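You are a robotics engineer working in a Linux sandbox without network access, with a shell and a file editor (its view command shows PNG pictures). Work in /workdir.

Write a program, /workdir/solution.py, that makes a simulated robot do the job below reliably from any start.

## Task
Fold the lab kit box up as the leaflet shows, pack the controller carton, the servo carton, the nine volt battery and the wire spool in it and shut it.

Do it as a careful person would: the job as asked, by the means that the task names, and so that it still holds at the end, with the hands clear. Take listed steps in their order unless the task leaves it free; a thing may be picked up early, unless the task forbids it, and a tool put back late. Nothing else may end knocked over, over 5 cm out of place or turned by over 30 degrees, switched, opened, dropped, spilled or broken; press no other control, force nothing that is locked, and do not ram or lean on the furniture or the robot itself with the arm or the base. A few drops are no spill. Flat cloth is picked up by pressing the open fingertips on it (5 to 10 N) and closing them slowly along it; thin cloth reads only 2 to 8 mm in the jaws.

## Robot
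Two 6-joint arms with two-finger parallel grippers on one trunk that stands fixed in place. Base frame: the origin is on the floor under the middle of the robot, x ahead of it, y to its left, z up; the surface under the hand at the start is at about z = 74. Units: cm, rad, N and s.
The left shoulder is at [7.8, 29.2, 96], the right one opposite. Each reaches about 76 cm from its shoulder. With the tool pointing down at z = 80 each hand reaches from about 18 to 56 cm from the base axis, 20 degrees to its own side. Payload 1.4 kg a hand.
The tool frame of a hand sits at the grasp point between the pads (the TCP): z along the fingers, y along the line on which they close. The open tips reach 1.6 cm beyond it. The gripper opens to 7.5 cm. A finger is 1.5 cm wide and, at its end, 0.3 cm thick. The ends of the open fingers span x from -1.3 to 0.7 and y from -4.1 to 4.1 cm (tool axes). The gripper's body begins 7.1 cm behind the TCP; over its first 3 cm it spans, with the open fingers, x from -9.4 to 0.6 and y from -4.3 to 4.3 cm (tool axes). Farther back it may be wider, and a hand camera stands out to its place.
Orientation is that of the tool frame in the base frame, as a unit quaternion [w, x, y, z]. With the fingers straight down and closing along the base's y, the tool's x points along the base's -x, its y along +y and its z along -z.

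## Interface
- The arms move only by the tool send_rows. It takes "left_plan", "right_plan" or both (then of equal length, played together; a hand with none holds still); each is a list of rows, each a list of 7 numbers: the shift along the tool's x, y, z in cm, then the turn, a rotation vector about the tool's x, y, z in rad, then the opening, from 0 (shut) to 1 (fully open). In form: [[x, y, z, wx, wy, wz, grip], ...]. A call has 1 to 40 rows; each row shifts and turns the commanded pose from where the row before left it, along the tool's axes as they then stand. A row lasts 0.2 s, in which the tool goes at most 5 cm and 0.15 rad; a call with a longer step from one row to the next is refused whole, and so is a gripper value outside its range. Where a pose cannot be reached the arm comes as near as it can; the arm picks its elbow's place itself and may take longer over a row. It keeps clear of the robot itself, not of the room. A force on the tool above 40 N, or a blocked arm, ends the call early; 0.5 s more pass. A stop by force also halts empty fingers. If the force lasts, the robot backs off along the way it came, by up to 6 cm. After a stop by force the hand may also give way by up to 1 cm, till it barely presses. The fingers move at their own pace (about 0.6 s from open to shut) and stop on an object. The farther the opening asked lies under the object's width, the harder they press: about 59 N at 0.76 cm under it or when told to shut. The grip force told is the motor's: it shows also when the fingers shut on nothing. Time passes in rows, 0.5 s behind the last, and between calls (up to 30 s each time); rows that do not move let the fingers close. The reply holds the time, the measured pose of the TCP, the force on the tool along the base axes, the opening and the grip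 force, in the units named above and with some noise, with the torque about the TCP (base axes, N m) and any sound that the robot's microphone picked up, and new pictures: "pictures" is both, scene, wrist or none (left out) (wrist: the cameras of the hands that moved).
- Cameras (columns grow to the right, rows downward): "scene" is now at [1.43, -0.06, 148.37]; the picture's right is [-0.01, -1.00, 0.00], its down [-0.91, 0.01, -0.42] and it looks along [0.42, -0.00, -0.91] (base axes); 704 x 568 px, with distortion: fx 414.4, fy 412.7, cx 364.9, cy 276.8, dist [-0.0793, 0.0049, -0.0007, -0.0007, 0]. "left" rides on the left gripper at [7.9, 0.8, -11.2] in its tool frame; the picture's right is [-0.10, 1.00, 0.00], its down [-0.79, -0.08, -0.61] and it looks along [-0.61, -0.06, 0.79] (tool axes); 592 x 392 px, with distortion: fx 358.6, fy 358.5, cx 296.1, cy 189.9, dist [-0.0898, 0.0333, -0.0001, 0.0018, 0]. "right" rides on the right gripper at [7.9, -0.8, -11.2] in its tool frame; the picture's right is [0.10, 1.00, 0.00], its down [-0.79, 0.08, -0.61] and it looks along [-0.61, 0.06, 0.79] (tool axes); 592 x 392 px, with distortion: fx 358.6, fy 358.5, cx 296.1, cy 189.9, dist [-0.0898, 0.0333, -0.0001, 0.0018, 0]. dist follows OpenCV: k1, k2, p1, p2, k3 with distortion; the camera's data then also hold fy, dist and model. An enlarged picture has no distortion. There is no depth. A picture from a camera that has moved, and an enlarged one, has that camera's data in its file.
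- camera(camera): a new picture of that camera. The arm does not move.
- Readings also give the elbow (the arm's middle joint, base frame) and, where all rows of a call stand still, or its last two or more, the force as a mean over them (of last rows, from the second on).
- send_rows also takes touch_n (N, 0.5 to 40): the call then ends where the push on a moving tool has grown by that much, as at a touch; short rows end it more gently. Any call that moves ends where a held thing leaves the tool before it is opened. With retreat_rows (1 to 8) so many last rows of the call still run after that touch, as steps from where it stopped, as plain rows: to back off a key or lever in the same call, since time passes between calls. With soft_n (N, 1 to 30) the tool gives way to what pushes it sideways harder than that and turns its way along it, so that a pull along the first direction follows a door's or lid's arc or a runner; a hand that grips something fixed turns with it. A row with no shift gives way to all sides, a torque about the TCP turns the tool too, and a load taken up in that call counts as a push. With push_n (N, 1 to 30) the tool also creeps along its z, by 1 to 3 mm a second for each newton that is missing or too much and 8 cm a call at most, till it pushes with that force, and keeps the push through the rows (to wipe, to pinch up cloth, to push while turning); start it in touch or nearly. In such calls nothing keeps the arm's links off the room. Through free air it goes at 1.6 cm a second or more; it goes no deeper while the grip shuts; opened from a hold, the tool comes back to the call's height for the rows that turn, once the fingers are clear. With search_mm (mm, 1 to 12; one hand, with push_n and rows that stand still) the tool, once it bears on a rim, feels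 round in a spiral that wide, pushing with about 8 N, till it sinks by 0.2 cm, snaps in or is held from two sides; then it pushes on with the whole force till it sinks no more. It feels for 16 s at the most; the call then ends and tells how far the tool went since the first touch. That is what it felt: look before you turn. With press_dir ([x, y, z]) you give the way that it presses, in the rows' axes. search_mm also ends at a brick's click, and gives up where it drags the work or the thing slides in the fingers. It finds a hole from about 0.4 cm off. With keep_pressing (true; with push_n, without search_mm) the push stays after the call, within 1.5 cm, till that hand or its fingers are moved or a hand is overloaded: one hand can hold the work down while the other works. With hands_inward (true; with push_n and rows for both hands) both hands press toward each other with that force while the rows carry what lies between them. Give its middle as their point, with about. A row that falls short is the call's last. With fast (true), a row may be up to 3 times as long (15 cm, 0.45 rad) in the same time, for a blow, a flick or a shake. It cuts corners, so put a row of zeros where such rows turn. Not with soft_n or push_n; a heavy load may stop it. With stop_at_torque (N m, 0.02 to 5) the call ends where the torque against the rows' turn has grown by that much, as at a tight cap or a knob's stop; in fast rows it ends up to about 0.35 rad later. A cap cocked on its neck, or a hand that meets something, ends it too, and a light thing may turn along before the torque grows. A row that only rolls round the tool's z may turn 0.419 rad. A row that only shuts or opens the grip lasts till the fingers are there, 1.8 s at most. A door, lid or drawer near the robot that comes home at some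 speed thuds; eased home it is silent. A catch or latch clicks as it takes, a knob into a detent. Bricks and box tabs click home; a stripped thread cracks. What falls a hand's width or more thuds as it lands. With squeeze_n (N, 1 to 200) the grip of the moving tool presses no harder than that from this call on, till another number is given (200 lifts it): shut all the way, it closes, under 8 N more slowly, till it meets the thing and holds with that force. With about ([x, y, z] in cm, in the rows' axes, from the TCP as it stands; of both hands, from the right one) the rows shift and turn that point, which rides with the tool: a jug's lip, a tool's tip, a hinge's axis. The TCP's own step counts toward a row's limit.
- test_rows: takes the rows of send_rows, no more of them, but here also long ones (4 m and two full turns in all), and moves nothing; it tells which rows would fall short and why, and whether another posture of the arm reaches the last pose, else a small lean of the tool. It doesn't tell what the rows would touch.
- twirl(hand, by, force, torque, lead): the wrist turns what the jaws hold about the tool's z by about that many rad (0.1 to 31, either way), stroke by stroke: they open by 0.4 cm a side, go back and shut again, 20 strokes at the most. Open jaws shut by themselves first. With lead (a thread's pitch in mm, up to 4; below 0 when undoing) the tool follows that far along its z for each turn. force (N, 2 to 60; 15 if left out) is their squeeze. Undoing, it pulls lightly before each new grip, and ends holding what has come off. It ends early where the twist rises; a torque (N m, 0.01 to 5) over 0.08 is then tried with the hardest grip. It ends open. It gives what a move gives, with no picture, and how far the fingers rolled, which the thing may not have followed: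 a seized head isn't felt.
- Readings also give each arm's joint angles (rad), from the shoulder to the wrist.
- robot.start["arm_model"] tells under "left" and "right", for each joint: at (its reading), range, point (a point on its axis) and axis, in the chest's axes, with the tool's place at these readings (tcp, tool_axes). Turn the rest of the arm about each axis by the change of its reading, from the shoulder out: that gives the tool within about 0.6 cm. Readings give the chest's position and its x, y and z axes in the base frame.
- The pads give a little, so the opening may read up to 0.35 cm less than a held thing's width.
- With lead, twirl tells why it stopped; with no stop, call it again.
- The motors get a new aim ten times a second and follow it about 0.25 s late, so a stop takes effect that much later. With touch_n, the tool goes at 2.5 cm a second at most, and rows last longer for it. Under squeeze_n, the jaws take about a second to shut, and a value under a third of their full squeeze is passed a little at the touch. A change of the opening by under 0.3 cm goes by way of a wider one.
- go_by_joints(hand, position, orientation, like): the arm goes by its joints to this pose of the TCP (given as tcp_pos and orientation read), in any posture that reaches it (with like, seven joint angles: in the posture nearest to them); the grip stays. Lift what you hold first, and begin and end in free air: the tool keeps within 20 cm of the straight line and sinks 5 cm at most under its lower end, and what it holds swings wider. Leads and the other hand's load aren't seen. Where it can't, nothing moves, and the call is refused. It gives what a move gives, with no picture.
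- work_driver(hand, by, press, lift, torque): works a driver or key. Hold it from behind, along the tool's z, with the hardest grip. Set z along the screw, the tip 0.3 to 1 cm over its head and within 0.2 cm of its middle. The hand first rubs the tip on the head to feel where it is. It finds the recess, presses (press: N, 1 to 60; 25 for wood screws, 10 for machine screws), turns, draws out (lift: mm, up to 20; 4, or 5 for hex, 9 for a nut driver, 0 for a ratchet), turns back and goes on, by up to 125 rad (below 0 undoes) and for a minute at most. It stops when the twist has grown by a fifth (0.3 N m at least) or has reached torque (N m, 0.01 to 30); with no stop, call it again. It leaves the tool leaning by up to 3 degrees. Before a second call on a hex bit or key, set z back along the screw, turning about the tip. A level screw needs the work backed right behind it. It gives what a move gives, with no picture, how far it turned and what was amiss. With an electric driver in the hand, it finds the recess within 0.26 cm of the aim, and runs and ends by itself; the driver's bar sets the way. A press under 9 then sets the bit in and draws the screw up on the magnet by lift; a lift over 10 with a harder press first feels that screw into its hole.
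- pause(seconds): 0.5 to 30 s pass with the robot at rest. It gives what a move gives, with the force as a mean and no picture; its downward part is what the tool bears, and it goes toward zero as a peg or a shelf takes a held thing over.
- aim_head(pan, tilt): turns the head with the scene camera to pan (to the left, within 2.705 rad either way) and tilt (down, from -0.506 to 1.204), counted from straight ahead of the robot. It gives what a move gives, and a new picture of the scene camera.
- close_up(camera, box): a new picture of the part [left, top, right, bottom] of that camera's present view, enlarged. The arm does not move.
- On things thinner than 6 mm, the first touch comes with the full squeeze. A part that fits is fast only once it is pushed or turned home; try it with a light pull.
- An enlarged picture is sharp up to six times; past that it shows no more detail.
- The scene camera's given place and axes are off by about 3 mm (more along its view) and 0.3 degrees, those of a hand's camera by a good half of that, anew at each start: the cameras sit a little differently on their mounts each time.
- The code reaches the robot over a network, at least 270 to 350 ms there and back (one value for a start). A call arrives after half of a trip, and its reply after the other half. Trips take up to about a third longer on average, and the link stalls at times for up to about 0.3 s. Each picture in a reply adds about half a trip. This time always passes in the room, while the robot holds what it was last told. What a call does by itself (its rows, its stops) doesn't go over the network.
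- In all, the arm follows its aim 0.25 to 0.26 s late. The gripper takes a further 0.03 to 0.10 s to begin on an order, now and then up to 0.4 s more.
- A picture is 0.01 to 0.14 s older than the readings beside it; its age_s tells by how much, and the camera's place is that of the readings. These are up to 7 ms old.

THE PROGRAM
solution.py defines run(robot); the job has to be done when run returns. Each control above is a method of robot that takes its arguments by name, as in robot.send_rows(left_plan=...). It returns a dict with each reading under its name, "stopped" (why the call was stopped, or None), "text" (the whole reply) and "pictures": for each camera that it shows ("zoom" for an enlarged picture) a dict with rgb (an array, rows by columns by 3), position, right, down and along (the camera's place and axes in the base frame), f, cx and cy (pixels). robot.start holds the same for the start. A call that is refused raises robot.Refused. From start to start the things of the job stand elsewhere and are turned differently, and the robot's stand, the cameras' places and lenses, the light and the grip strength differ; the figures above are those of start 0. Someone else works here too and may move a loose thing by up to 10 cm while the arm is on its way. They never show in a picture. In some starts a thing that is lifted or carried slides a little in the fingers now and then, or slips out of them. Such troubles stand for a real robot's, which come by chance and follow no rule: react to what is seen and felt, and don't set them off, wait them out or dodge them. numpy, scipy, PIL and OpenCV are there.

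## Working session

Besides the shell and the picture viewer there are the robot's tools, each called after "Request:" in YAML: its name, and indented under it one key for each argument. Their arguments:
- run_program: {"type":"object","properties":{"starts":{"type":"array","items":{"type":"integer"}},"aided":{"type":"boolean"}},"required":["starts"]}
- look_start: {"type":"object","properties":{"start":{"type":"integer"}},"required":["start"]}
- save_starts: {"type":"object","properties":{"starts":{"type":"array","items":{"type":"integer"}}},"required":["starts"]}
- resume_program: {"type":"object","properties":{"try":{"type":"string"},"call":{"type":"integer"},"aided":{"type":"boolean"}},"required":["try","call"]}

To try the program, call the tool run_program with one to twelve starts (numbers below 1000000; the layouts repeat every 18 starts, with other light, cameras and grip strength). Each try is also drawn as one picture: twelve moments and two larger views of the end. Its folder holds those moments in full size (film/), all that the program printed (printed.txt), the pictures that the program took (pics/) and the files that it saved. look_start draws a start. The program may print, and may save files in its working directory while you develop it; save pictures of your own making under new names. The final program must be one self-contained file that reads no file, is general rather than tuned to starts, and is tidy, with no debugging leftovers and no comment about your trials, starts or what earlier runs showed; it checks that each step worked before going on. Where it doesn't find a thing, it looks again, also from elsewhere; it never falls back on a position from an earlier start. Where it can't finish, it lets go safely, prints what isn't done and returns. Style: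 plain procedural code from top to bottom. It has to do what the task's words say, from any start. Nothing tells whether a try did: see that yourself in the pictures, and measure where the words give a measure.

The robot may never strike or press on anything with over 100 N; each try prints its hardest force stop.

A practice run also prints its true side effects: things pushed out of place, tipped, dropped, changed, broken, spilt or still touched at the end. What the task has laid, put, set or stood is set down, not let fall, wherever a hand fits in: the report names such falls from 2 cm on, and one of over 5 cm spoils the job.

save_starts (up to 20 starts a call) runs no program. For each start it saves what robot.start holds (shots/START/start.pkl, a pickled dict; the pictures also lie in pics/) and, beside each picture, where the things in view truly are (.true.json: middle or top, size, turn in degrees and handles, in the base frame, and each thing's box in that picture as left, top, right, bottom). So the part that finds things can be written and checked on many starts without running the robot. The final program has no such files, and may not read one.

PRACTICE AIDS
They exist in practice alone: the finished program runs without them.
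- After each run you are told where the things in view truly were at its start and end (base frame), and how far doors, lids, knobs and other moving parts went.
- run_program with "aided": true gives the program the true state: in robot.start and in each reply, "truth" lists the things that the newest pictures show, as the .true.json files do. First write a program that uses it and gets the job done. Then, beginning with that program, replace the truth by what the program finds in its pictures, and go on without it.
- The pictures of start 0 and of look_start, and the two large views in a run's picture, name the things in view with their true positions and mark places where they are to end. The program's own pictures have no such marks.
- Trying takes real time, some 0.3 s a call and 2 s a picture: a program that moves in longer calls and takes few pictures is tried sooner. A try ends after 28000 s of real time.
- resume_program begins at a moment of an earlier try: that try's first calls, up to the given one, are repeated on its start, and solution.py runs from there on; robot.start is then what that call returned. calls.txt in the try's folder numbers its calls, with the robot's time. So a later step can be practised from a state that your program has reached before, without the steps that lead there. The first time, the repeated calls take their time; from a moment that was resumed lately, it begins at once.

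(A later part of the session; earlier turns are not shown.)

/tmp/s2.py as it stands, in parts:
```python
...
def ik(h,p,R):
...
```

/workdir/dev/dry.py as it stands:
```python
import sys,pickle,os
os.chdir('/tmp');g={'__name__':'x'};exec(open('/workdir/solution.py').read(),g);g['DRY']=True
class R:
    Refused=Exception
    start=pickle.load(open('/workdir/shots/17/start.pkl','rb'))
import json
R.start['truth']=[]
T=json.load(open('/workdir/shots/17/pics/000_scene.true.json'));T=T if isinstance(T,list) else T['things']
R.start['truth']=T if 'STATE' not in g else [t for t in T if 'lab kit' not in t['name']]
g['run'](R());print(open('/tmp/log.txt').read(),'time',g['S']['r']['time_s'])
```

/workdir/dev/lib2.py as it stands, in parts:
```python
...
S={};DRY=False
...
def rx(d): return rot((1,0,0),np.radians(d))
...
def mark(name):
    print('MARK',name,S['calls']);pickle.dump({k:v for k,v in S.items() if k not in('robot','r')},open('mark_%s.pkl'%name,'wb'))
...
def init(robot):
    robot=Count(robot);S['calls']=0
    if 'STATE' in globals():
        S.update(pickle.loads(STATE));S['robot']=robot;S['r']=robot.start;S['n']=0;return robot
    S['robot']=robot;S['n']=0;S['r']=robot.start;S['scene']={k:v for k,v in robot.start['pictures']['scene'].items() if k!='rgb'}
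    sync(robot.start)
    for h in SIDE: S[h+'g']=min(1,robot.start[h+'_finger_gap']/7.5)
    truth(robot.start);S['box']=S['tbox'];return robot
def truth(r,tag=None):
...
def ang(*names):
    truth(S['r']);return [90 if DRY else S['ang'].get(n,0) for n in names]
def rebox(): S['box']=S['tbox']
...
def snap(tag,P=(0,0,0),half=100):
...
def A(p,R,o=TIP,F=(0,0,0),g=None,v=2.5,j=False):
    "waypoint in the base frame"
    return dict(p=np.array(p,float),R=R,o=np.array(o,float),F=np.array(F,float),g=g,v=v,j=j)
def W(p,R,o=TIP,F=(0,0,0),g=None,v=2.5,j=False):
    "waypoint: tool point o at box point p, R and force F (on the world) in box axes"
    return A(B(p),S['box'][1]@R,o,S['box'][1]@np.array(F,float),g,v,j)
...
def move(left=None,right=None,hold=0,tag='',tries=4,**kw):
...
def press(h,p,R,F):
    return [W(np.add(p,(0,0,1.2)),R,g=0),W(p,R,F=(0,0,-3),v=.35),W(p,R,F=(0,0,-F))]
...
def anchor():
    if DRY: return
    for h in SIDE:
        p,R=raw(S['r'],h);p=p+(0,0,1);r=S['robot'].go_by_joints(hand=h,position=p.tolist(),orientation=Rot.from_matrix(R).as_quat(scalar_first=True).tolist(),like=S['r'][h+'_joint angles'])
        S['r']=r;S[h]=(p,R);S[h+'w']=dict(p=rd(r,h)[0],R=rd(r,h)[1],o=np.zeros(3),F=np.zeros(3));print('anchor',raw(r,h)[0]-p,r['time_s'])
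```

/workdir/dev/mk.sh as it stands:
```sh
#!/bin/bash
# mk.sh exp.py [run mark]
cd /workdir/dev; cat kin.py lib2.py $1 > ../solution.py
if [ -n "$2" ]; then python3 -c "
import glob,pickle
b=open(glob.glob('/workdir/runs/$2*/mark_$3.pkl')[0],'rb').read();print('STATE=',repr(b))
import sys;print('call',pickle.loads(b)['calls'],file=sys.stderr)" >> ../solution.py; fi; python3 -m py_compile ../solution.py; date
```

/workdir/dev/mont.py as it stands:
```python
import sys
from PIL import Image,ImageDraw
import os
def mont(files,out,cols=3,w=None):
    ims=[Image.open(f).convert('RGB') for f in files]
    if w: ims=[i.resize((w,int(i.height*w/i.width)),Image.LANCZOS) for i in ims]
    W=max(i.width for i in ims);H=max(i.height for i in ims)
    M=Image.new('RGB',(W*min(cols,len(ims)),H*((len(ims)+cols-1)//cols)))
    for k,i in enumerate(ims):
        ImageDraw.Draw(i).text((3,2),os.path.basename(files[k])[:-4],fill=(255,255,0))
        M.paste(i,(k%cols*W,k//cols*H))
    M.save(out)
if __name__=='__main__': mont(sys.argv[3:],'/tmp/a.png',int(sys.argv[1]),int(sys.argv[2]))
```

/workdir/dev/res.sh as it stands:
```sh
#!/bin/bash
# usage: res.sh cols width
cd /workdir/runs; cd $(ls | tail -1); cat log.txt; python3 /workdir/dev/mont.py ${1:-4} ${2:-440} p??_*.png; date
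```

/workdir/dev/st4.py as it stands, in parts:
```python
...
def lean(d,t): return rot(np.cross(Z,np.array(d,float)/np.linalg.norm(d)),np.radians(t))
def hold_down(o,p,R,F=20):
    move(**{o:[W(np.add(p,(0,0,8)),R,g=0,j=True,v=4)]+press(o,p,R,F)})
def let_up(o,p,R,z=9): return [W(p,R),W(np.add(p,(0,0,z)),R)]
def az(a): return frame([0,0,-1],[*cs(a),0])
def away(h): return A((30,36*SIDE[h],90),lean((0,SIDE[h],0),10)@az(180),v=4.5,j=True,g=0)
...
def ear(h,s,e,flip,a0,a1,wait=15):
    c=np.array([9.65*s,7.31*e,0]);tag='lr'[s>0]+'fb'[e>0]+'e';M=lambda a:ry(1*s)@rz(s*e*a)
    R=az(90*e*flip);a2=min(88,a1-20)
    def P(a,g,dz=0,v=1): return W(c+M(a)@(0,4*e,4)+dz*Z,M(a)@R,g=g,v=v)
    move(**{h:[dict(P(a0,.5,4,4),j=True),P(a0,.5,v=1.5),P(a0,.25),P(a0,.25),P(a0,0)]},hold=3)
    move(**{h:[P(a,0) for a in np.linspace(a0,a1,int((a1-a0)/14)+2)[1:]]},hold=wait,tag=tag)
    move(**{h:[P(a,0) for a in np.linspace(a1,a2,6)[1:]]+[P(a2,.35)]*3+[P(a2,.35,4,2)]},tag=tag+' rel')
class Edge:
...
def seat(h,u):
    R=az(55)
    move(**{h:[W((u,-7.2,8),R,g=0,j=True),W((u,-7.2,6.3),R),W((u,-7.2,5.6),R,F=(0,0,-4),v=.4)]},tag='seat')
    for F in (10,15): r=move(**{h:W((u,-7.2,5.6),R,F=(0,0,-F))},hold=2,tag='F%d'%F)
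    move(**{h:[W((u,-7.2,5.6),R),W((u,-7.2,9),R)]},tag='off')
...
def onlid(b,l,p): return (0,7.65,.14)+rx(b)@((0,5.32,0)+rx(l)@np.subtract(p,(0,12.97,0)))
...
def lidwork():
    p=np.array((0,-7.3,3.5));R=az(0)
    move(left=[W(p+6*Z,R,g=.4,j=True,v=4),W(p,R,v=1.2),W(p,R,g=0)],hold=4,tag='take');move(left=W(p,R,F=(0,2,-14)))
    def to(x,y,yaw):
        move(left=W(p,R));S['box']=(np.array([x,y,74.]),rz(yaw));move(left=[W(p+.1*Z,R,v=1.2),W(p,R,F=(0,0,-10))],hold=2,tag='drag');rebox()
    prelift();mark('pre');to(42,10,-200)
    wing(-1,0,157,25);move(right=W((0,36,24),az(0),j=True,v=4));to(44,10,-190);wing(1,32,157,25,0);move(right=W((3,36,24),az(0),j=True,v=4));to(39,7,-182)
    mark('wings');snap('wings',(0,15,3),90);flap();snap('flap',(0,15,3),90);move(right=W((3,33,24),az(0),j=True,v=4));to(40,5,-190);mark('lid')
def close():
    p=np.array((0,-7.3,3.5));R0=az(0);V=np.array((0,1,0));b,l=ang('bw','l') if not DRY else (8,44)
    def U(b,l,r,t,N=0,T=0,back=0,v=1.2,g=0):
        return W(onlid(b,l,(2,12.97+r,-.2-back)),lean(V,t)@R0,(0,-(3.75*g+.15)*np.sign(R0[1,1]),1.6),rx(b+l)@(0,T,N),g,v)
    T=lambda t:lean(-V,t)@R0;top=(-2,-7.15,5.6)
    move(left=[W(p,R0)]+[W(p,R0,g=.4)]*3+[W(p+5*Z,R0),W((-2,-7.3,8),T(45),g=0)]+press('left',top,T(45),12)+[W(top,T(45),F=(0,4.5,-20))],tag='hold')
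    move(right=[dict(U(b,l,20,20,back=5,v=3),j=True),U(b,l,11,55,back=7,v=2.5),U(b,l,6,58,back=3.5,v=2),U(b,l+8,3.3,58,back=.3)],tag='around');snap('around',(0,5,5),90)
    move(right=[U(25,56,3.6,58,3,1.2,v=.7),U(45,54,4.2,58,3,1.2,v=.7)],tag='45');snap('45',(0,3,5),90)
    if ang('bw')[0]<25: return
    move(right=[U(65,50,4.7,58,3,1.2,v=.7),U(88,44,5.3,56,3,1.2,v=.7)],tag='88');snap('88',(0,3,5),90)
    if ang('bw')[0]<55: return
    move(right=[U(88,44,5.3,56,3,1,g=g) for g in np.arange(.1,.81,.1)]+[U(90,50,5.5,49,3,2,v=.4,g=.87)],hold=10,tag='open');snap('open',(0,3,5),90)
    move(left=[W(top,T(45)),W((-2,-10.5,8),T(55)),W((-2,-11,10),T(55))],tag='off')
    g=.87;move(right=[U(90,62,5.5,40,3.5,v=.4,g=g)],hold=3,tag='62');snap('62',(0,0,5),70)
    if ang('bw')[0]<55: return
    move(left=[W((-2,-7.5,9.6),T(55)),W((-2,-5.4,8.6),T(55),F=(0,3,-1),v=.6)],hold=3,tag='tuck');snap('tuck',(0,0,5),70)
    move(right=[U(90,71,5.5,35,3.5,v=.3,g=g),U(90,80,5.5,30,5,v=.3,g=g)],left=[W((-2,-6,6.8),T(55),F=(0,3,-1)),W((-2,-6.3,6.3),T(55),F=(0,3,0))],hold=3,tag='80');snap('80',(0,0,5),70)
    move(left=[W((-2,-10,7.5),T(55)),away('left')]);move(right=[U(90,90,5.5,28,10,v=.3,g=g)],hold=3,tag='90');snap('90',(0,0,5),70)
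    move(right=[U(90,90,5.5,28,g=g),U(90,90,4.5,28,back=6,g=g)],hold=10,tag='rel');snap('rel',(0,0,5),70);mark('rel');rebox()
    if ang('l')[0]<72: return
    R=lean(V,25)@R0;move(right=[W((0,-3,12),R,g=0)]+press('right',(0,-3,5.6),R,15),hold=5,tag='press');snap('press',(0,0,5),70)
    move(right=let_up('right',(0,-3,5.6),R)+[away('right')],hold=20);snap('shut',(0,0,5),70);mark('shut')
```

View /tmp/a.png

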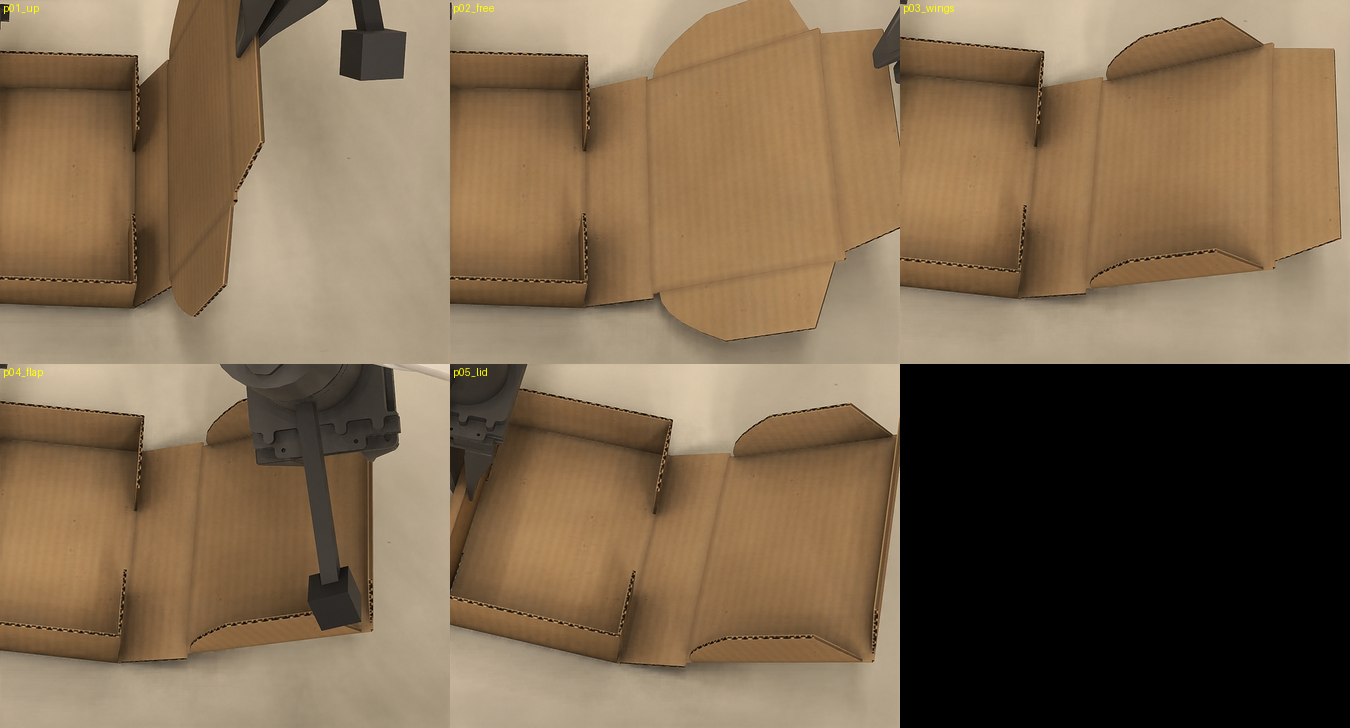

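```bash
cd /workdir/dev; python3 - <<'E'
s=open('st4.py').read()
a=s.index('def close():')
s=s[:a]+'''def close():
    R0=az(0);V=np.array((0,1,0));b,l=25,6;g=.87
    def U(b,l,r,t,N=0,T=0,back=0,v=1.2):
        return W(onlid(b,l,(2,12.97+r,-.2-back)),lean(V,t)@R0,(0,-(3.75*g+.15)*np.sign(R0[1,1]),1.6),rx(b+l)@(0,T,N),g,v)
    T=lambda t:lean(-V,t)@R0
    def C(v,z,F=(0,0),sp=2): return W((0,v,z),T(55),(0,.64*np.sign(R0[1,1]),1.6),(0,*F),.17,sp)
    move(left=[dict(C(-7.4,9),j=True),C(-7.4,6.6),C(-7.4,5.6,(0,-3),.35),C(-7.4,5.6,(0,-12)),C(-7.4,5.6,(3,-16))],tag='hold')
    move(right=[dict(U(b,l,22,20,back=0,v=3),j=True),U(b,l,18,58,back=2.5,v=2.5),U(b,l,12,58,back=.7,v=1.5)],tag='around');snap('around',(0,5,5),90)
    move(right=[U(40,8,12,58,1),U(60,10,11.5,58,1.2),U(88,12,10,58,1.4)],tag='88');snap('88',(0,3,5),90)
    move(right=[U(90,24,7.5,58,3),U(90,36,5.5,58,4.3,v=.6),U(90,50,5.5,49,3.7,v=.5)],left=C(-7.4,5.6,(4,-16)),hold=5,tag='50');snap('50',(0,3,5),90)
    if ang('bw')[0]<55 and ang('l')[0]>60: return
    move(left=[C(-7.4,5.6),W((-2,-10.5,8),T(55),g=0),W((-2,-11,10),T(55))],tag='off')
    move(right=[U(90,62,5.5,40,3.5,v=.4)],hold=3,tag='62');snap('62',(0,0,5),70);mark('62')
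    move(left=[W((-2,-7.5,9.6),T(55)),W((-2,-5.4,8.6),T(55),F=(0,2.5,-1),v=.6)],hold=3,tag='tuck');snap('tuck',(0,0,5),70)
    move(right=[U(90,71,5.5,35,3.5,v=.3),U(90,80,5.5,30,5,v=.3)],left=[W((-2,-6,6.8),T(55),F=(0,2.5,-1)),W((-2,-6.3,6.3),T(55),F=(0,2,0))],hold=3,tag='80');snap('80',(0,0,5),70)
    move(left=[W((-2,-10,7.5),T(55)),away('left')]);move(right=[U(90,90,5.5,28,10,v=.3)],hold=3,tag='90');snap('90',(0,0,5),70)
    move(right=[U(90,90,5.5,28),U(90,90,4.5,28,back=6)],hold=10,tag='rel');snap('rel',(0,0,5),70);mark('rel');rebox()
    if ang('l')[0]<72: return
    R=lean(V,25)@R0;move(right=[W((0,-3,12),R,g=0)]+press('right',(0,-3,5.6),R,15),hold=5,tag='press');snap('press',(0,0,5),70)
    move(right=let_up('right',(0,-3,5.6),R)+[away('right')],hold=20);snap('shut',(0,0,5),70);mark('shut')
'''
open('st4.py','w').write(s)
E
cat > /tmp/r.py <<'E'
def run(robot):
    robot=init(robot);truth(robot.start);rebox()
    p=np.array((0,-7.3,3.5));R=az(0)
    move(left=[W(p,R,g=.4)]*4+[W(p+5*Z,R)]);anchor();rebox()
    close()
E
cat st4.py /tmp/r.py > e26.py; ./mk.sh e26.py 056 lid; python3 dry.py | awk '!s[$1 $2 $3 $4]++' | head -20
```

```text
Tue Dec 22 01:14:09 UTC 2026
MARK 62 189
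MARK rel 189
MARK shut 189
 time 53.00000000000001call 189
```

Request:
resume_program:
  try: "056_start17"
  call: 189
  aided: true

```text
start 17: the program ran to its end; ended at 669 s after 10 calls; force stops 0; side effects: kit box roll is still touched; kit box lid is still touched; picture: runs/057_start17/film.png
truly, at the start (base frame, cm): lab kit box middle [42.3, 5.2, 74.1], turned -85.0 degrees; controller carton middle [34.1, 37.4, 75.0], turned 147.0 degrees; lab kit box inside top [42.5, 5.3, 74.3], turned -85.0 degrees; servo carton middle [45.9, 29.2, 75.0], turned 92.0 degrees; nine volt battery middle [34.3, -15.4, 74.8], turned 24.0 degrees; wire spool middle [43.7, -24.8, 75.0], turned -83.0 degrees; lab kit box right front ear middle [33.2, -7.9, 74.1], turned to -0.0 degrees (shut 90.0, open 0.0); lab kit box right side middle [43.4, -7.0, 74.1], turned to 0.0 degrees (shut 90.0, open 0.0); lab kit box front wall middle [32.0, 4.3, 74.1], turned to -0.0 degrees (shut 90.0, open 0.0); lab kit box wall top middle [29.0, 4.0, 74.1], turned to -0.0 degrees (shut 90.0, open 0.0); lab kit box inner wall middle [26.1, 3.8, 74.1], turned to -0.0 degrees (shut 90.0, open 0.0); lab kit box right back ear middle [53.6, -6.1, 74.1], turned to 0.0 degrees (shut 90.0, open 0.0); lab kit box left front ear middle [31.0, 16.6, 74.1], turned to -0.0 degrees (shut 90.0, open 0.0); lab kit box back wall middle [52.6, 6.2, 74.1], turned to -0.0 degrees (shut 90.0, open 0.0); lab kit box left side middle [41.2, 17.5, 74.1], turned to 0.0 degrees (shut 90.0, open 0.0); lab kit box right lid wing middle [63.7, -4.1, 74.1], turned to 0.0 degrees (shut 90.0, open 0.0)
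truly, at the end (base frame, cm): lab kit box middle [38.2, 5.7, 74.1], turned 172.0 degrees; controller carton middle [34.1, 37.4, 75.0], turned 147.0 degrees; servo carton middle [45.9, 29.2, 75.0], turned 92.0 degrees; nine volt battery middle [28.0, -43.2, 74.8], turned 0.0 degrees; wire spool middle [38.3, -43.1, 75.0], turned -179.0 degrees; lab kit box wall top middle [39.3, 12.9, 79.5], turned to 82.6 degrees (shut 90.0, open 0.0); lab kit box front wall middle [39.4, 13.2, 76.8], turned to 90.5 degrees (shut 90.0, open 0.0); lab kit box inner wall middle [39.3, 12.5, 76.9], turned to 96.5 degrees (shut 90.0, open 0.0); lab kit box lid middle [37.1, -1.6, 79.5], turned to 131.4 degrees (shut 90.0, open 0.0); lab kit box lid flap middle [38.2, 5.5, 85.5], turned to 1.1 degrees (shut 90.0, open 0.0); lab kit box right front ear middle [32.6, 13.9, 76.8], turned to 90.1 degrees (shut 90.0, open 0.0); lab kit box back wall middle [36.7, -4.5, 74.5], turned to 8.7 degrees (shut 90.0, open 0.0); lab kit box right lid wing middle [26.1, 0.3, 79.8], turned to 0.0 degrees (shut 90.0, open 0.0); lab kit box left back ear middle [43.8, -2.5, 76.8], turned to 89.8 degrees (shut 90.0, open 0.0); lab kit box right side middle [28.6, 7.1, 76.8], turned to 89.0 degrees (shut 90.0, open 0.0); lab kit box left lid wing middle [48.3, -3.0, 79.8], turned to -0.0 degrees (shut 90.0, open 0.0)
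truly, parts that move: lab kit box right front ear turns from 90 (shut) to 0 (open) degrees: -0 at the start, -0 to 90.1 on the way, 90.1 at the end; lab kit box right side turns from 90 (shut) to 0 (open) degrees: 0 at the start, 0 to 90.5 on the way, 89 at the end; lab kit box front wall turns from 90 (shut) to 0 (open) degrees: -0 at the start, -0 to 90.5 on the way, 90.5 at the end; lab kit box wall top turns from 90 (shut) to 0 (open) degrees: -0 at the start, -0 to 90.7 on the way, 82.6 at the end; lab kit box inner wall turns from 90 (shut) to 0 (open) degrees: -0 at the start, -0 to 102.2 on the way, 96.5 at the end; lab kit box right back ear turns from 90 (shut) to 0 (open) degrees: 0 at the start, 0 to 151.7 on the way, 90.3 at the end; lab kit box left front ear turns from 90 (shut) to 0 (open) degrees: -0 at the start, -0 to -0 on the way, -0 at the end; lab kit box back wall turns from 90 (shut) to 0 (open) degrees: -0 at the start, -1.1 to 21.2 on the way, 8.7 at the end
```

```bash
cd /workdir; dev/res.sh 4 400
```

```text
anchor [-0.29  0.21 -0.69] 648.2
anchor [-0.05  0.02 -0.11] 649.2
hold l (0.1,-7.5,5.0) e(0.1,-0.1,-0.6) F(2,-1,18) g1.4 | (38.2,5.7,74.1) 172  wt 82.6 iw 96.6 lbe 89.8 rbe 81.3 lf 1.1 bw 3.7 l 26.9
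around r (2.0,23.3,7.8) e(-0.0,0.1,-0.0) F(-1,3,-2) g6.5 |  l 33.9 rlw 0.1 llw 0.1 bw 5.8
  [1 around] t=658  
88 r (2.0,6.3,15.1) e(-0.0,0.1,-0.3) F(3,2,-0) g6.5 | (38.2,5.7,74.2) 172  l 94.1 bw 21.2
  [2 88] t=663  
50 l (0.1,-7.4,5.0) e(0.1,0.0,-0.6) F(2,-2,18) g1.4 r (1.7,3.5,10.4) e(-0.3,-0.1,1.2) F(1,6,6) g6.5 | (38.2,5.7,74.1) 172  l 131.4 rbe 90.3 bw 8.8
  [3 50] t=668  
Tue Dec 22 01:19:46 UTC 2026
```

View /tmp/a.png

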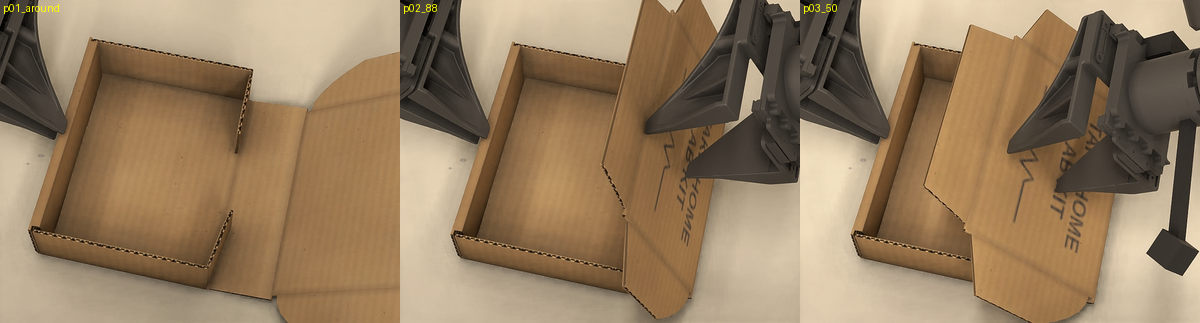

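```bash
cd /workdir/dev; python3 - <<'E'
s=open('st4.py').read()
s=s.replace("to(40,5,-190);mark('lid')","to(39,4,-186);move(left=[W(p,R)]+[W(p,R,g=.4)]*3+[W(p+7*Z,R)]);rebox();mark('lid')")
s+='''
def pack(h,name,to,w):
    t=S['T'].get(name) or dict(centre=dict(cc=[34.1,37.4],sc=[45.9,29.2],nvb=[28,-43.2],ws=[38.3,-43.1])[name],yaw=dict(cc=147,sc=92,nvb=0,ws=180)[name])
    p=np.array([*t['centre'][:2],74.3]);R=max((az(t['yaw']+k) for k in (0,180)),key=lambda R:ik(h,p,R)[1]);to=np.array([*to,.6]);g=(w+.9)/7.5
    move(**{h:[A(p+9*Z,R,g=1,j=True,v=4),A(p,R,v=1.5)]});move(**{h:[A(p,R,g=0)]},hold=4,tag='grip '+name,squeeze_n=25)
    move(**{h:[A(p+9*Z,R),W(to+8.5*Z,az(0),j=True,v=3),W(to+2*Z,az(0),v=1.5),W(to,az(0),v=.6)]},tag='put');move(**{h:[W(to,az(0),g=g)]*4+[W(to+9*Z,az(0))]},squeeze_n=200)
'''
open('st4.py','w').write(s)
E
cat > /tmp/r.py <<'E'
def run(robot):
    robot=init(robot);truth(robot.start);rebox()
    anchor();seat('left',0)
    HL=lean((.3,-1,0),43)@az(-20);hl=np.array((1.5,-7.4,5.6));hold_down('left',hl,HL,13)
    ear('right',-1,1,1,80,158);ear('right',1,1,-1,80,158);move(left=let_up('left',hl,HL,4),right=W((0,25,14),az(0),j=True,v=4));rebox();mark('ears2')
    lidwork();move(right=A((30,-36,95),az(180),j=True,v=4))
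    pack('left','cc',(4.2,-2.4),5.2);pack('left','sc',(-3.6,-3.1),3.8);move(left=away('left'))
    pack('right','nvb',(3.9,3.8),2.6);pack('right','ws',(-3.4,2.6),4.8);move(right=W((0,20,26),az(0),j=True));snap('packed',(0,5,3),80);rebox()
    close()
E
cat st4.py /tmp/r.py > e26.py; ./mk.sh e26.py 040 front; python3 dry.py | awk '!s[$1 $2 $3 $4]++' | head -20
```

```text
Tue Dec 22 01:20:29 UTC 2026
NEAR rbe 6.1 (5)
NEAR rbe rel 6.4 (0)
MARK ears2 140
MARK pre 140
MARK wings 140
MARK lid 140
UNREACH right  0 8 [0.44 0.62 1.01 1.51 1.57 0.55] 0.02361973363376757
MARK 62 140
MARK rel 140
MARK shut 140
 time 291.0999999999999call 140
```

```bash
cd /workdir/dev; sed -i 's/W((0,20,26),az(0),j=True));snap(.packed/W((0,24,22),lean((0,1,0),15)@az(0),j=True));snap('"'"'packed/; s/A((30,-36,95),az(180),j=True,v=4)/A((30,-36,92),az(180),j=True,v=4)/' /tmp/r.py; cat st4.py /tmp/r.py > e26.py; ./mk.sh e26.py 040 front; python3 dry.py | awk '!s[$1 $2 $3 $4]++' | grep -v MARK | head -20
```

```text
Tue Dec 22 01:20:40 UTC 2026
NEAR rbe 6.1 (5)
NEAR rbe rel 6.4 (0)
 time 290.9call 140
```

Request:
resume_program:
  try: "040_start17"
  call: 140
  aided: true

```text
start 17: the program ran to its end; ended at 733 s after 72 calls; force stops 0; side effects: none; picture: runs/058_start17/film.png
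truly, at the start (base frame, cm): lab kit box middle [42.3, 5.2, 74.1], turned -85.0 degrees; controller carton middle [34.1, 37.4, 75.0], turned 147.0 degrees; lab kit box inside top [42.5, 5.3, 74.3], turned -85.0 degrees; servo carton middle [45.9, 29.2, 75.0], turned 92.0 degrees; nine volt battery middle [34.3, -15.4, 74.8], turned 24.0 degrees; wire spool middle [43.7, -24.8, 75.0], turned -83.0 degrees; lab kit box right front ear middle [33.2, -7.9, 74.1], turned to -0.0 degrees (shut 90.0, open 0.0); lab kit box right side middle [43.4, -7.0, 74.1], turned to 0.0 degrees (shut 90.0, open 0.0); lab kit box front wall middle [32.0, 4.3, 74.1], turned to -0.0 degrees (shut 90.0, open 0.0); lab kit box wall top middle [29.0, 4.0, 74.1], turned to -0.0 degrees (shut 90.0, open 0.0); lab kit box inner wall middle [26.1, 3.8, 74.1], turned to -0.0 degrees (shut 90.0, open 0.0); lab kit box right back ear middle [53.6, -6.1, 74.1], turned to 0.0 degrees (shut 90.0, open 0.0); lab kit box left front ear middle [31.0, 16.6, 74.1], turned to -0.0 degrees (shut 90.0, open 0.0); lab kit box back wall middle [52.6, 6.2, 74.1], turned to -0.0 degrees (shut 90.0, open 0.0); lab kit box left side middle [41.2, 17.5, 74.1], turned to 0.0 degrees (shut 90.0, open 0.0); lab kit box right lid wing middle [63.7, -4.1, 74.1], turned to 0.0 degrees (shut 90.0, open 0.0)
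truly, at the end (base frame, cm): lab kit box middle [34.6, 32.6, 74.1], turned 174.0 degrees; controller carton middle [30.7, 34.1, 75.3], turned 173.0 degrees; lab kit box inside top [34.6, 32.4, 74.3], turned 174.0 degrees; servo carton middle [38.4, 33.9, 75.3], turned 174.0 degrees; nine volt battery middle [34.6, 0.8, 74.8], turned -3.0 degrees; wire spool middle [41.7, 1.5, 75.0], turned 174.0 degrees; lab kit box wall top middle [35.3, 39.9, 79.5], turned to 79.6 degrees (shut 90.0, open 0.0); lab kit box inner wall middle [35.3, 39.5, 77.0], turned to 99.5 degrees (shut 90.0, open 0.0); lab kit box front wall middle [35.4, 40.2, 76.8], turned to 89.6 degrees (shut 90.0, open 0.0); lab kit box right front ear middle [28.6, 40.5, 76.9], turned to 89.6 degrees (shut 90.0, open 0.0); lab kit box right side middle [24.9, 33.5, 76.8], turned to 88.9 degrees (shut 90.0, open 0.0); lab kit box left side middle [44.2, 31.6, 76.8], turned to 89.8 degrees (shut 90.0, open 0.0); lab kit box right back ear middle [27.1, 25.7, 76.9], turned to 86.1 degrees (shut 90.0, open 0.0); lab kit box left back ear middle [40.6, 24.6, 76.8], turned to 90.3 degrees (shut 90.0, open 0.0); lab kit box back wall middle [33.6, 22.3, 74.4], turned to 6.2 degrees (shut 90.0, open 0.0); lab kit box lid middle [32.6, 13.2, 77.7], turned to 18.0 degrees (shut 90.0, open 0.0)
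truly, parts that move: lab kit box right front ear turns from 90 (shut) to 0 (open) degrees: -0 at the start, -0 to 90 on the way, 89.6 at the end; lab kit box right side turns from 90 (shut) to 0 (open) degrees: 0 at the start, 0 to 90.4 on the way, 88.9 at the end; lab kit box front wall turns from 90 (shut) to 0 (open) degrees: -0 at the start, -0 to 90.5 on the way, 89.6 at the end; lab kit box wall top turns from 90 (shut) to 0 (open) degrees: -0 at the start, -0 to 90 on the way, 79.6 at the end; lab kit box inner wall turns from 90 (shut) to 0 (open) degrees: -0 at the start, -0 to 102.2 on the way, 99.5 at the end; lab kit box right back ear turns from 90 (shut) to 0 (open) degrees: 0 at the start, 0 to 153.6 on the way, 86.1 at the end; lab kit box left front ear turns from 90 (shut) to 0 (open) degrees: -0 at the start, -0 to -0 on the way, -0 at the end; lab kit box back wall turns from 90 (shut) to 0 (open) degrees: -0 at the start, -1.1 to 16 on the way, 6.2 at the end
```

```bash
cd /workdir; dev/res.sh 4 400 | sed -n '/MARK lid/,$p'
```

```text
MARK lid 190
grip cc l (8.4,-32.5,0.0) e(0.1,0.0,-0.3) F(-1,0,2) g5.1 |  
put l (4.3,-2.0,0.6) e(0.1,0.4,-0.0) F(0,-0,2) g5.1 |  
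grip sc l (-4.3,-25.5,0.1) e(-0.0,0.0,-0.2) F(1,-1,0) g3.7 | (39.0,4.4,74.1) 174  
put l (-3.6,-2.9,0.6) e(0.0,0.2,-0.0) F(1,-1,1) g3.7 |  
grip nvb r (6.1,48.4,-0.0) e(0.1,0.1,-0.3) F(1,-1,2) g2.5 | (39.0,4.5,74.1) 174  
put r (4.1,3.8,0.7) e(0.2,-0.0,0.1) F(-1,-0,2) g2.5 | (34.6,32.0,74.1) 174  lf 76.1 l 8.1
grip ws r (-4.2,47.2,0.1) e(0.1,0.1,-0.2) F(0,-0,2) g4.7 | (34.6,32.6,74.1) 174  bw 6.1 l 17.5
put r (-3.0,2.2,0.6) e(0.4,-0.4,0.0) F(0,-1,1) g4.7 |  lf 69.1
  [5 packed] t=730  
UNREACH left hold 0 6 [-0.57  0.94  1.27  1.58  0.98 -0.89] -0.04741985516229663
UNREACH left hold 1 1 [-0.61  1.1   1.17  1.63  0.9  -0.99] -0.09781028934594893
UNREACH left hold 2 1 [-0.61  1.13  1.17  1.6   0.9  -0.99] -0.06407468717884468
UNREACH left hold 3 1 [-0.61  1.14  1.17  1.58  0.91 -0.99] -0.05011747244250042
UNREACH left hold 4 1 [-0.61  1.15  1.17  1.56  0.91 -0.99] -0.05011747244250042
   >> hold left hand out of reach, approached as far as the arm can: row 6 (row 6: joint 4 at its end (1 is at the shoulder); short by 1.0 cm and 0.052 rad)
ABORT
  [6 abort] t=733  
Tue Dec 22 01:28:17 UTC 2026
```

View /tmp/a.png

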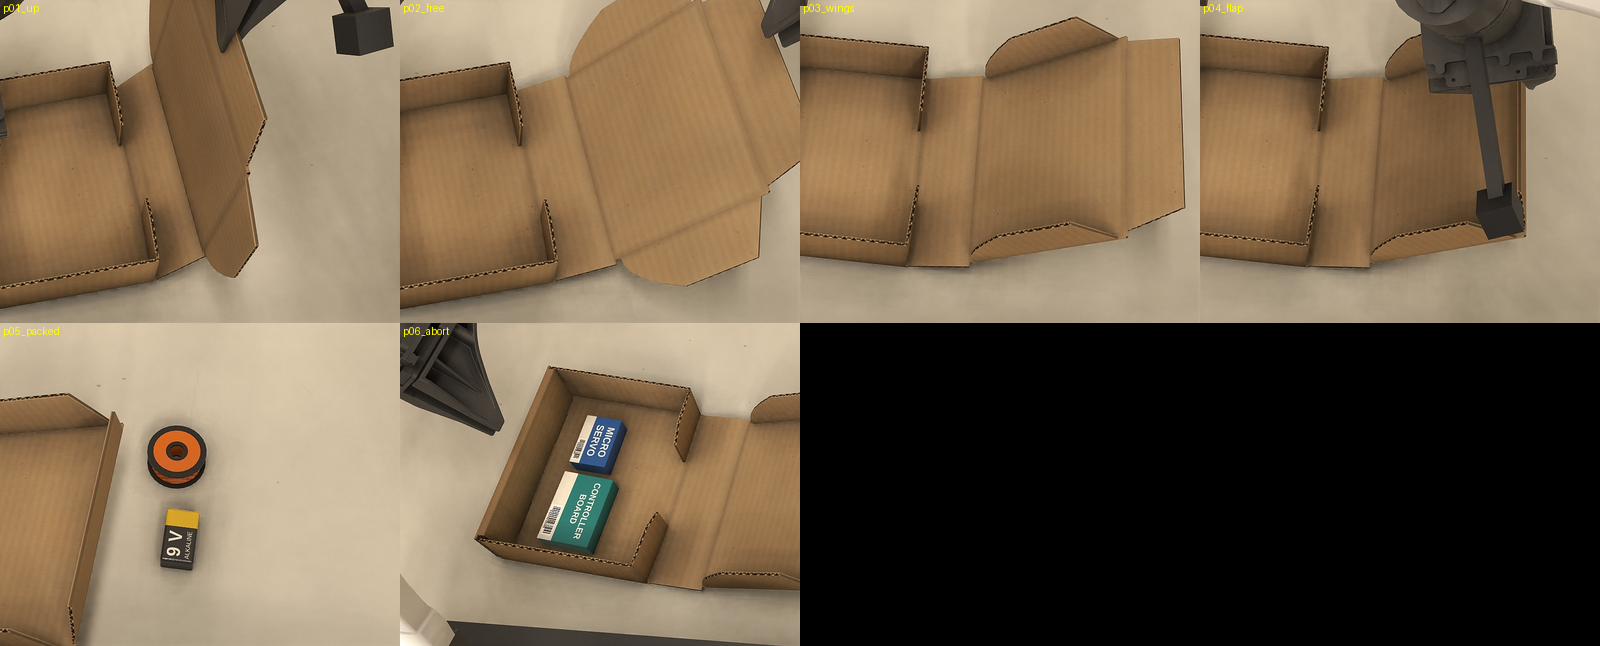

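```bash
cd /workdir/dev; python3 - <<'E'
s=open('st4.py').read()
s=s.replace("move(**{h:[A(p+9*Z,R,g=1,j=True,v=4),A(p,R,v=1.5)]})","H=18.5 if h=='right' else 9;move(**{h:[A(p+H*Z,R,g=1,j=True,v=4),A(p+3*Z,R,v=3),A(p,R,v=1.5)]})").replace("[A(p+9*Z,R),W(to+8.5*Z,az(0),j=True,v=3)","[A(p+H*Z,R),W(to+H*Z,az(0),j=True,v=3)").replace("[W(to+9*Z,az(0))]},squeeze","[W(to+H*Z,az(0))]},squeeze")
open('st4.py','w').write(s)
E
cat st4.py /tmp/r.py > e26.py; ./mk.sh e26.py 040 front; python3 dry.py | awk '!s[$1 $2 $3 $4]++' | grep -v MARK | head -20
```

```text
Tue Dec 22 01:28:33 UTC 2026
NEAR rbe 6.1 (5)
NEAR rbe rel 6.4 (0)
UNREACH right put 1 7 [ 0.45  0.79  0.84  1.52  1.57 -0.34] 0.01655395550637584
UNREACH right put 2 1 [0.65 1.16 0.24 1.74 1.57 0.75] -0.3716771479582359
UNREACH right  4 5 [0.65 1.14 0.48 1.52 1.57 0.75] -0.006599288468876752
UNREACH right  0 1 [0.6  1.05 0.37 1.71 1.55 0.7 ] -0.1789132612466955
 time 295.9call 140
```

```bash
cd /workdir/dev; python3 - <<'E'
s=open('st4.py').read()
s=s.replace("[A(p+H*Z,R),W(to+H*Z,az(0),j=True,v=3)","[A(p+H*Z,R),*via,W(to+9*Z,az(0),j=True,v=3)").replace("[W(to+H*Z,az(0))]},squeeze","[W(to+9*Z,az(0))]+via},squeeze").replace("H=18.5 if h=='right' else 9;","H=18 if h=='right' else 9;via=[W((2,17,18),lean((.6,1,0),18)@az(0),j=True,v=3)]*(h=='right');")
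open('st4.py','w').write(s)
E
cat st4.py /tmp/r.py > e26.py; ./mk.sh e26.py 040 front; python3 dry.py | awk '!s[$1 $2 $3 $4]++' | grep -v MARK | head -20
```

```text
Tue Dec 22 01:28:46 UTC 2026
NEAR rbe 6.1 (5)
NEAR rbe rel 6.4 (0)
 time 296.0999999999999call 140
```

Request:
resume_program:
  try: "040_start17"
  call: 140
  aided: true

```text
start 17: the program ran to its end; ended at 777 s after 89 calls; force stops 0; side effects: kit box lid is still touched; picture: runs/059_start17/film.png
truly, at the start (base frame, cm): lab kit box middle [42.3, 5.2, 74.1], turned -85.0 degrees; controller carton middle [34.1, 37.4, 75.0], turned 147.0 degrees; lab kit box inside top [42.5, 5.3, 74.3], turned -85.0 degrees; servo carton middle [45.9, 29.2, 75.0], turned 92.0 degrees; nine volt battery middle [34.3, -15.4, 74.8], turned 24.0 degrees; wire spool middle [43.7, -24.8, 75.0], turned -83.0 degrees; lab kit box right front ear middle [33.2, -7.9, 74.1], turned to -0.0 degrees (shut 90.0, open 0.0); lab kit box right side middle [43.4, -7.0, 74.1], turned to 0.0 degrees (shut 90.0, open 0.0); lab kit box front wall middle [32.0, 4.3, 74.1], turned to -0.0 degrees (shut 90.0, open 0.0); lab kit box wall top middle [29.0, 4.0, 74.1], turned to -0.0 degrees (shut 90.0, open 0.0); lab kit box inner wall middle [26.1, 3.8, 74.1], turned to -0.0 degrees (shut 90.0, open 0.0); lab kit box right back ear middle [53.6, -6.1, 74.1], turned to 0.0 degrees (shut 90.0, open 0.0); lab kit box left front ear middle [31.0, 16.6, 74.1], turned to -0.0 degrees (shut 90.0, open 0.0); lab kit box back wall middle [52.6, 6.2, 74.1], turned to -0.0 degrees (shut 90.0, open 0.0); lab kit box left side middle [41.2, 17.5, 74.1], turned to 0.0 degrees (shut 90.0, open 0.0); lab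 kit box right lid wing middle [63.7, -4.1, 74.1], turned to 0.0 degrees (shut 90.0, open 0.0)
truly, at the end (base frame, cm): lab kit box middle [38.8, 4.6, 74.1], turned 174.0 degrees; controller carton middle [34.7, 7.2, 75.3], turned 174.0 degrees; servo carton middle [42.5, 7.5, 75.3], turned 174.0 degrees; lab kit box lid middle [38.3, 0.5, 84.6], turned to 56.0 degrees (shut 90.0, open 0.0); lab kit box back wall middle [37.9, -3.6, 76.7], turned to 75.9 degrees (shut 90.0, open 0.0); lab kit box right lid wing middle [29.2, 3.2, 83.5], turned to 86.6 degrees (shut 90.0, open 0.0); lab kit box right back ear middle [31.3, -2.0, 76.8], turned to 88.7 degrees (shut 90.0, open 0.0); lab kit box lid flap middle [39.1, 7.4, 89.6], turned to 57.8 degrees (shut 90.0, open 0.0); lab kit box left back ear middle [44.7, -3.4, 76.8], turned to 89.1 degrees (shut 90.0, open 0.0); lab kit box left lid wing middle [47.7, 1.2, 83.5], turned to 90.1 degrees (shut 90.0, open 0.0); lab kit box right side middle [29.2, 5.7, 76.8], turned to 89.4 degrees (shut 90.0, open 0.0); lab kit box wall top middle [39.6, 11.9, 79.5], turned to 86.0 degrees (shut 90.0, open 0.0); lab kit box left side middle [48.4, 3.6, 76.8], turned to 89.3 degrees (shut 90.0, open 0.0); lab kit box inner wall middle [39.5, 11.6, 76.9], turned to 93.2 degrees (shut 90.0, open 0.0); lab kit box front wall middle [39.6, 12.3, 76.8], turned to 89.5 degrees (shut 90.0, open 0.0); lab kit box right front ear middle [32.9, 12.7, 76.8], turned to 89.6 degrees (shut 90.0, open 0.0)
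truly, parts that move: lab kit box right front ear turns from 90 (shut) to 0 (open) degrees: -0 at the start, -0 to 90.1 on the way, 89.6 at the end; lab kit box right side turns from 90 (shut) to 0 (open) degrees: 0 at the start, 0 to 90.3 on the way, 89.4 at the end; lab kit box front wall turns from 90 (shut) to 0 (open) degrees: -0 at the start, -0 to 90.5 on the way, 89.5 at the end; lab kit box wall top turns from 90 (shut) to 0 (open) degrees: -0 at the start, -0 to 89 on the way, 86 at the end; lab kit box inner wall turns from 90 (shut) to 0 (open) degrees: -0 at the start, -0 to 102.2 on the way, 93.2 at the end; lab kit box right back ear turns from 90 (shut) to 0 (open) degrees: 0 at the start, 0 to 155.8 on the way, 88.7 at the end; lab kit box left front ear turns from 90 (shut) to 0 (open) degrees: -0 at the start, -0 to -0 on the way, -0 at the end; lab kit box back wall turns from 90 (shut) to 0 (open) degrees: -0 at the start, -1 to 90.6 on the way, 75.9 at the end
```

```bash
cd /workdir; dev/res.sh 4 400 | sed -n '/MARK lid/,$p'; cd runs/$(ls runs | tail -1); python3 ../../dev/mont.py 4 400 $(ls p??_*.png | tail -n +5)
```

```text
MARK lid 190
grip cc l (8.2,-32.7,0.1) e(-0.0,-0.0,-0.2) F(-0,0,1) g5.1 | (38.9,4.1,74.1) 174  
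put l (4.3,-2.1,0.6) e(0.1,0.3,0.0) F(-0,0,2) g5.1 |  
grip sc l (-4.4,-25.7,-0.1) e(-0.1,0.0,-0.4) F(0,-0,1) g3.7 | (38.9,4.2,74.1) 174  
put l (-3.6,-2.8,0.6) e(0.0,0.3,-0.0) F(-2,1,0) g3.7 |  
grip nvb r (6.1,48.2,-0.0) e(0.2,0.1,-0.3) F(-1,0,0) g2.6 |  
put r (4.1,3.7,0.6) e(0.2,-0.1,-0.0) F(-0,0,1) g2.6 |  
grip ws r (-4.1,47.2,0.1) e(0.3,0.2,-0.2) F(-0,1,2) g4.7 |  
put r (-3.2,2.4,0.6) e(0.2,-0.2,0.0) F(4,5,2) g4.7 |  
  [5 packed] t=730  bw 24.9 lbe 83.6
hold l (0.1,-7.5,5.0) e(0.1,-0.1,-0.6) F(0,-2,18) g1.4 |  
around r (2.1,23.3,7.7) e(0.1,0.1,-0.1) F(-2,3,-2) g6.5 |  
  [6 around] t=742  
88 r (2.1,6.1,15.5) e(0.1,-0.2,0.1) F(3,2,1) g6.5 |  l 19.0 bw 83.2 rbe 89.2
  [7 88] t=747  
50 l (0.1,-7.4,5.0) e(0.1,0.0,-0.6) F(0,-4,18) g1.4 r (1.9,3.3,10.7) e(-0.1,-0.2,1.6) F(2,6,7) g6.5 |  l 37.6 bw 90.6 rbe 92.3 lbe 92.4
  [8 50] t=752  
off l (-1.7,-11.0,9.5) e(0.3,0.0,-0.5) F(-0,0,-2) g0.0 |  
62 r (1.9,2.2,9.7) e(-0.1,-0.7,1.5) F(3,4,6) g6.5 | (39.0,4.7,74.1) 174  l 47.5
  [9 62] t=757  
MARK 62 220
tuck l (-2.0,-4.9,8.5) e(0.0,0.5,-0.1) F(-0,-1,2) g0.0 | (39.0,4.8,74.1) 174  
  [10 tuck] t=761  
80 l (-1.9,-5.8,6.4) e(0.1,0.5,0.1) F(4,1,0) g0.0 r (1.8,1.5,8.8) e(-0.2,-0.8,2.2) F(2,4,12) g6.5 |  l 57.0 lf 70.1
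  [11 80] t=764  
90 r (1.9,2.0,5.7) e(-0.1,-0.2,0.1) F(-1,-1,10) g6.6 | (38.8,4.5,74.1) 174  l 85.2 rlw 87.9
  [12 90] t=770  
rel r (2.2,3.2,11.5) e(0.2,0.1,-0.1) F(2,1,-2) g6.5 | (38.8,4.6,74.1) 174  l 56.0 bw 76.0 rlw 86.6 rbe 88.7 lf 57.8 lbe 89.1
  [13 rel] t=776  
MARK rel 229
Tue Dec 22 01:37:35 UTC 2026
```

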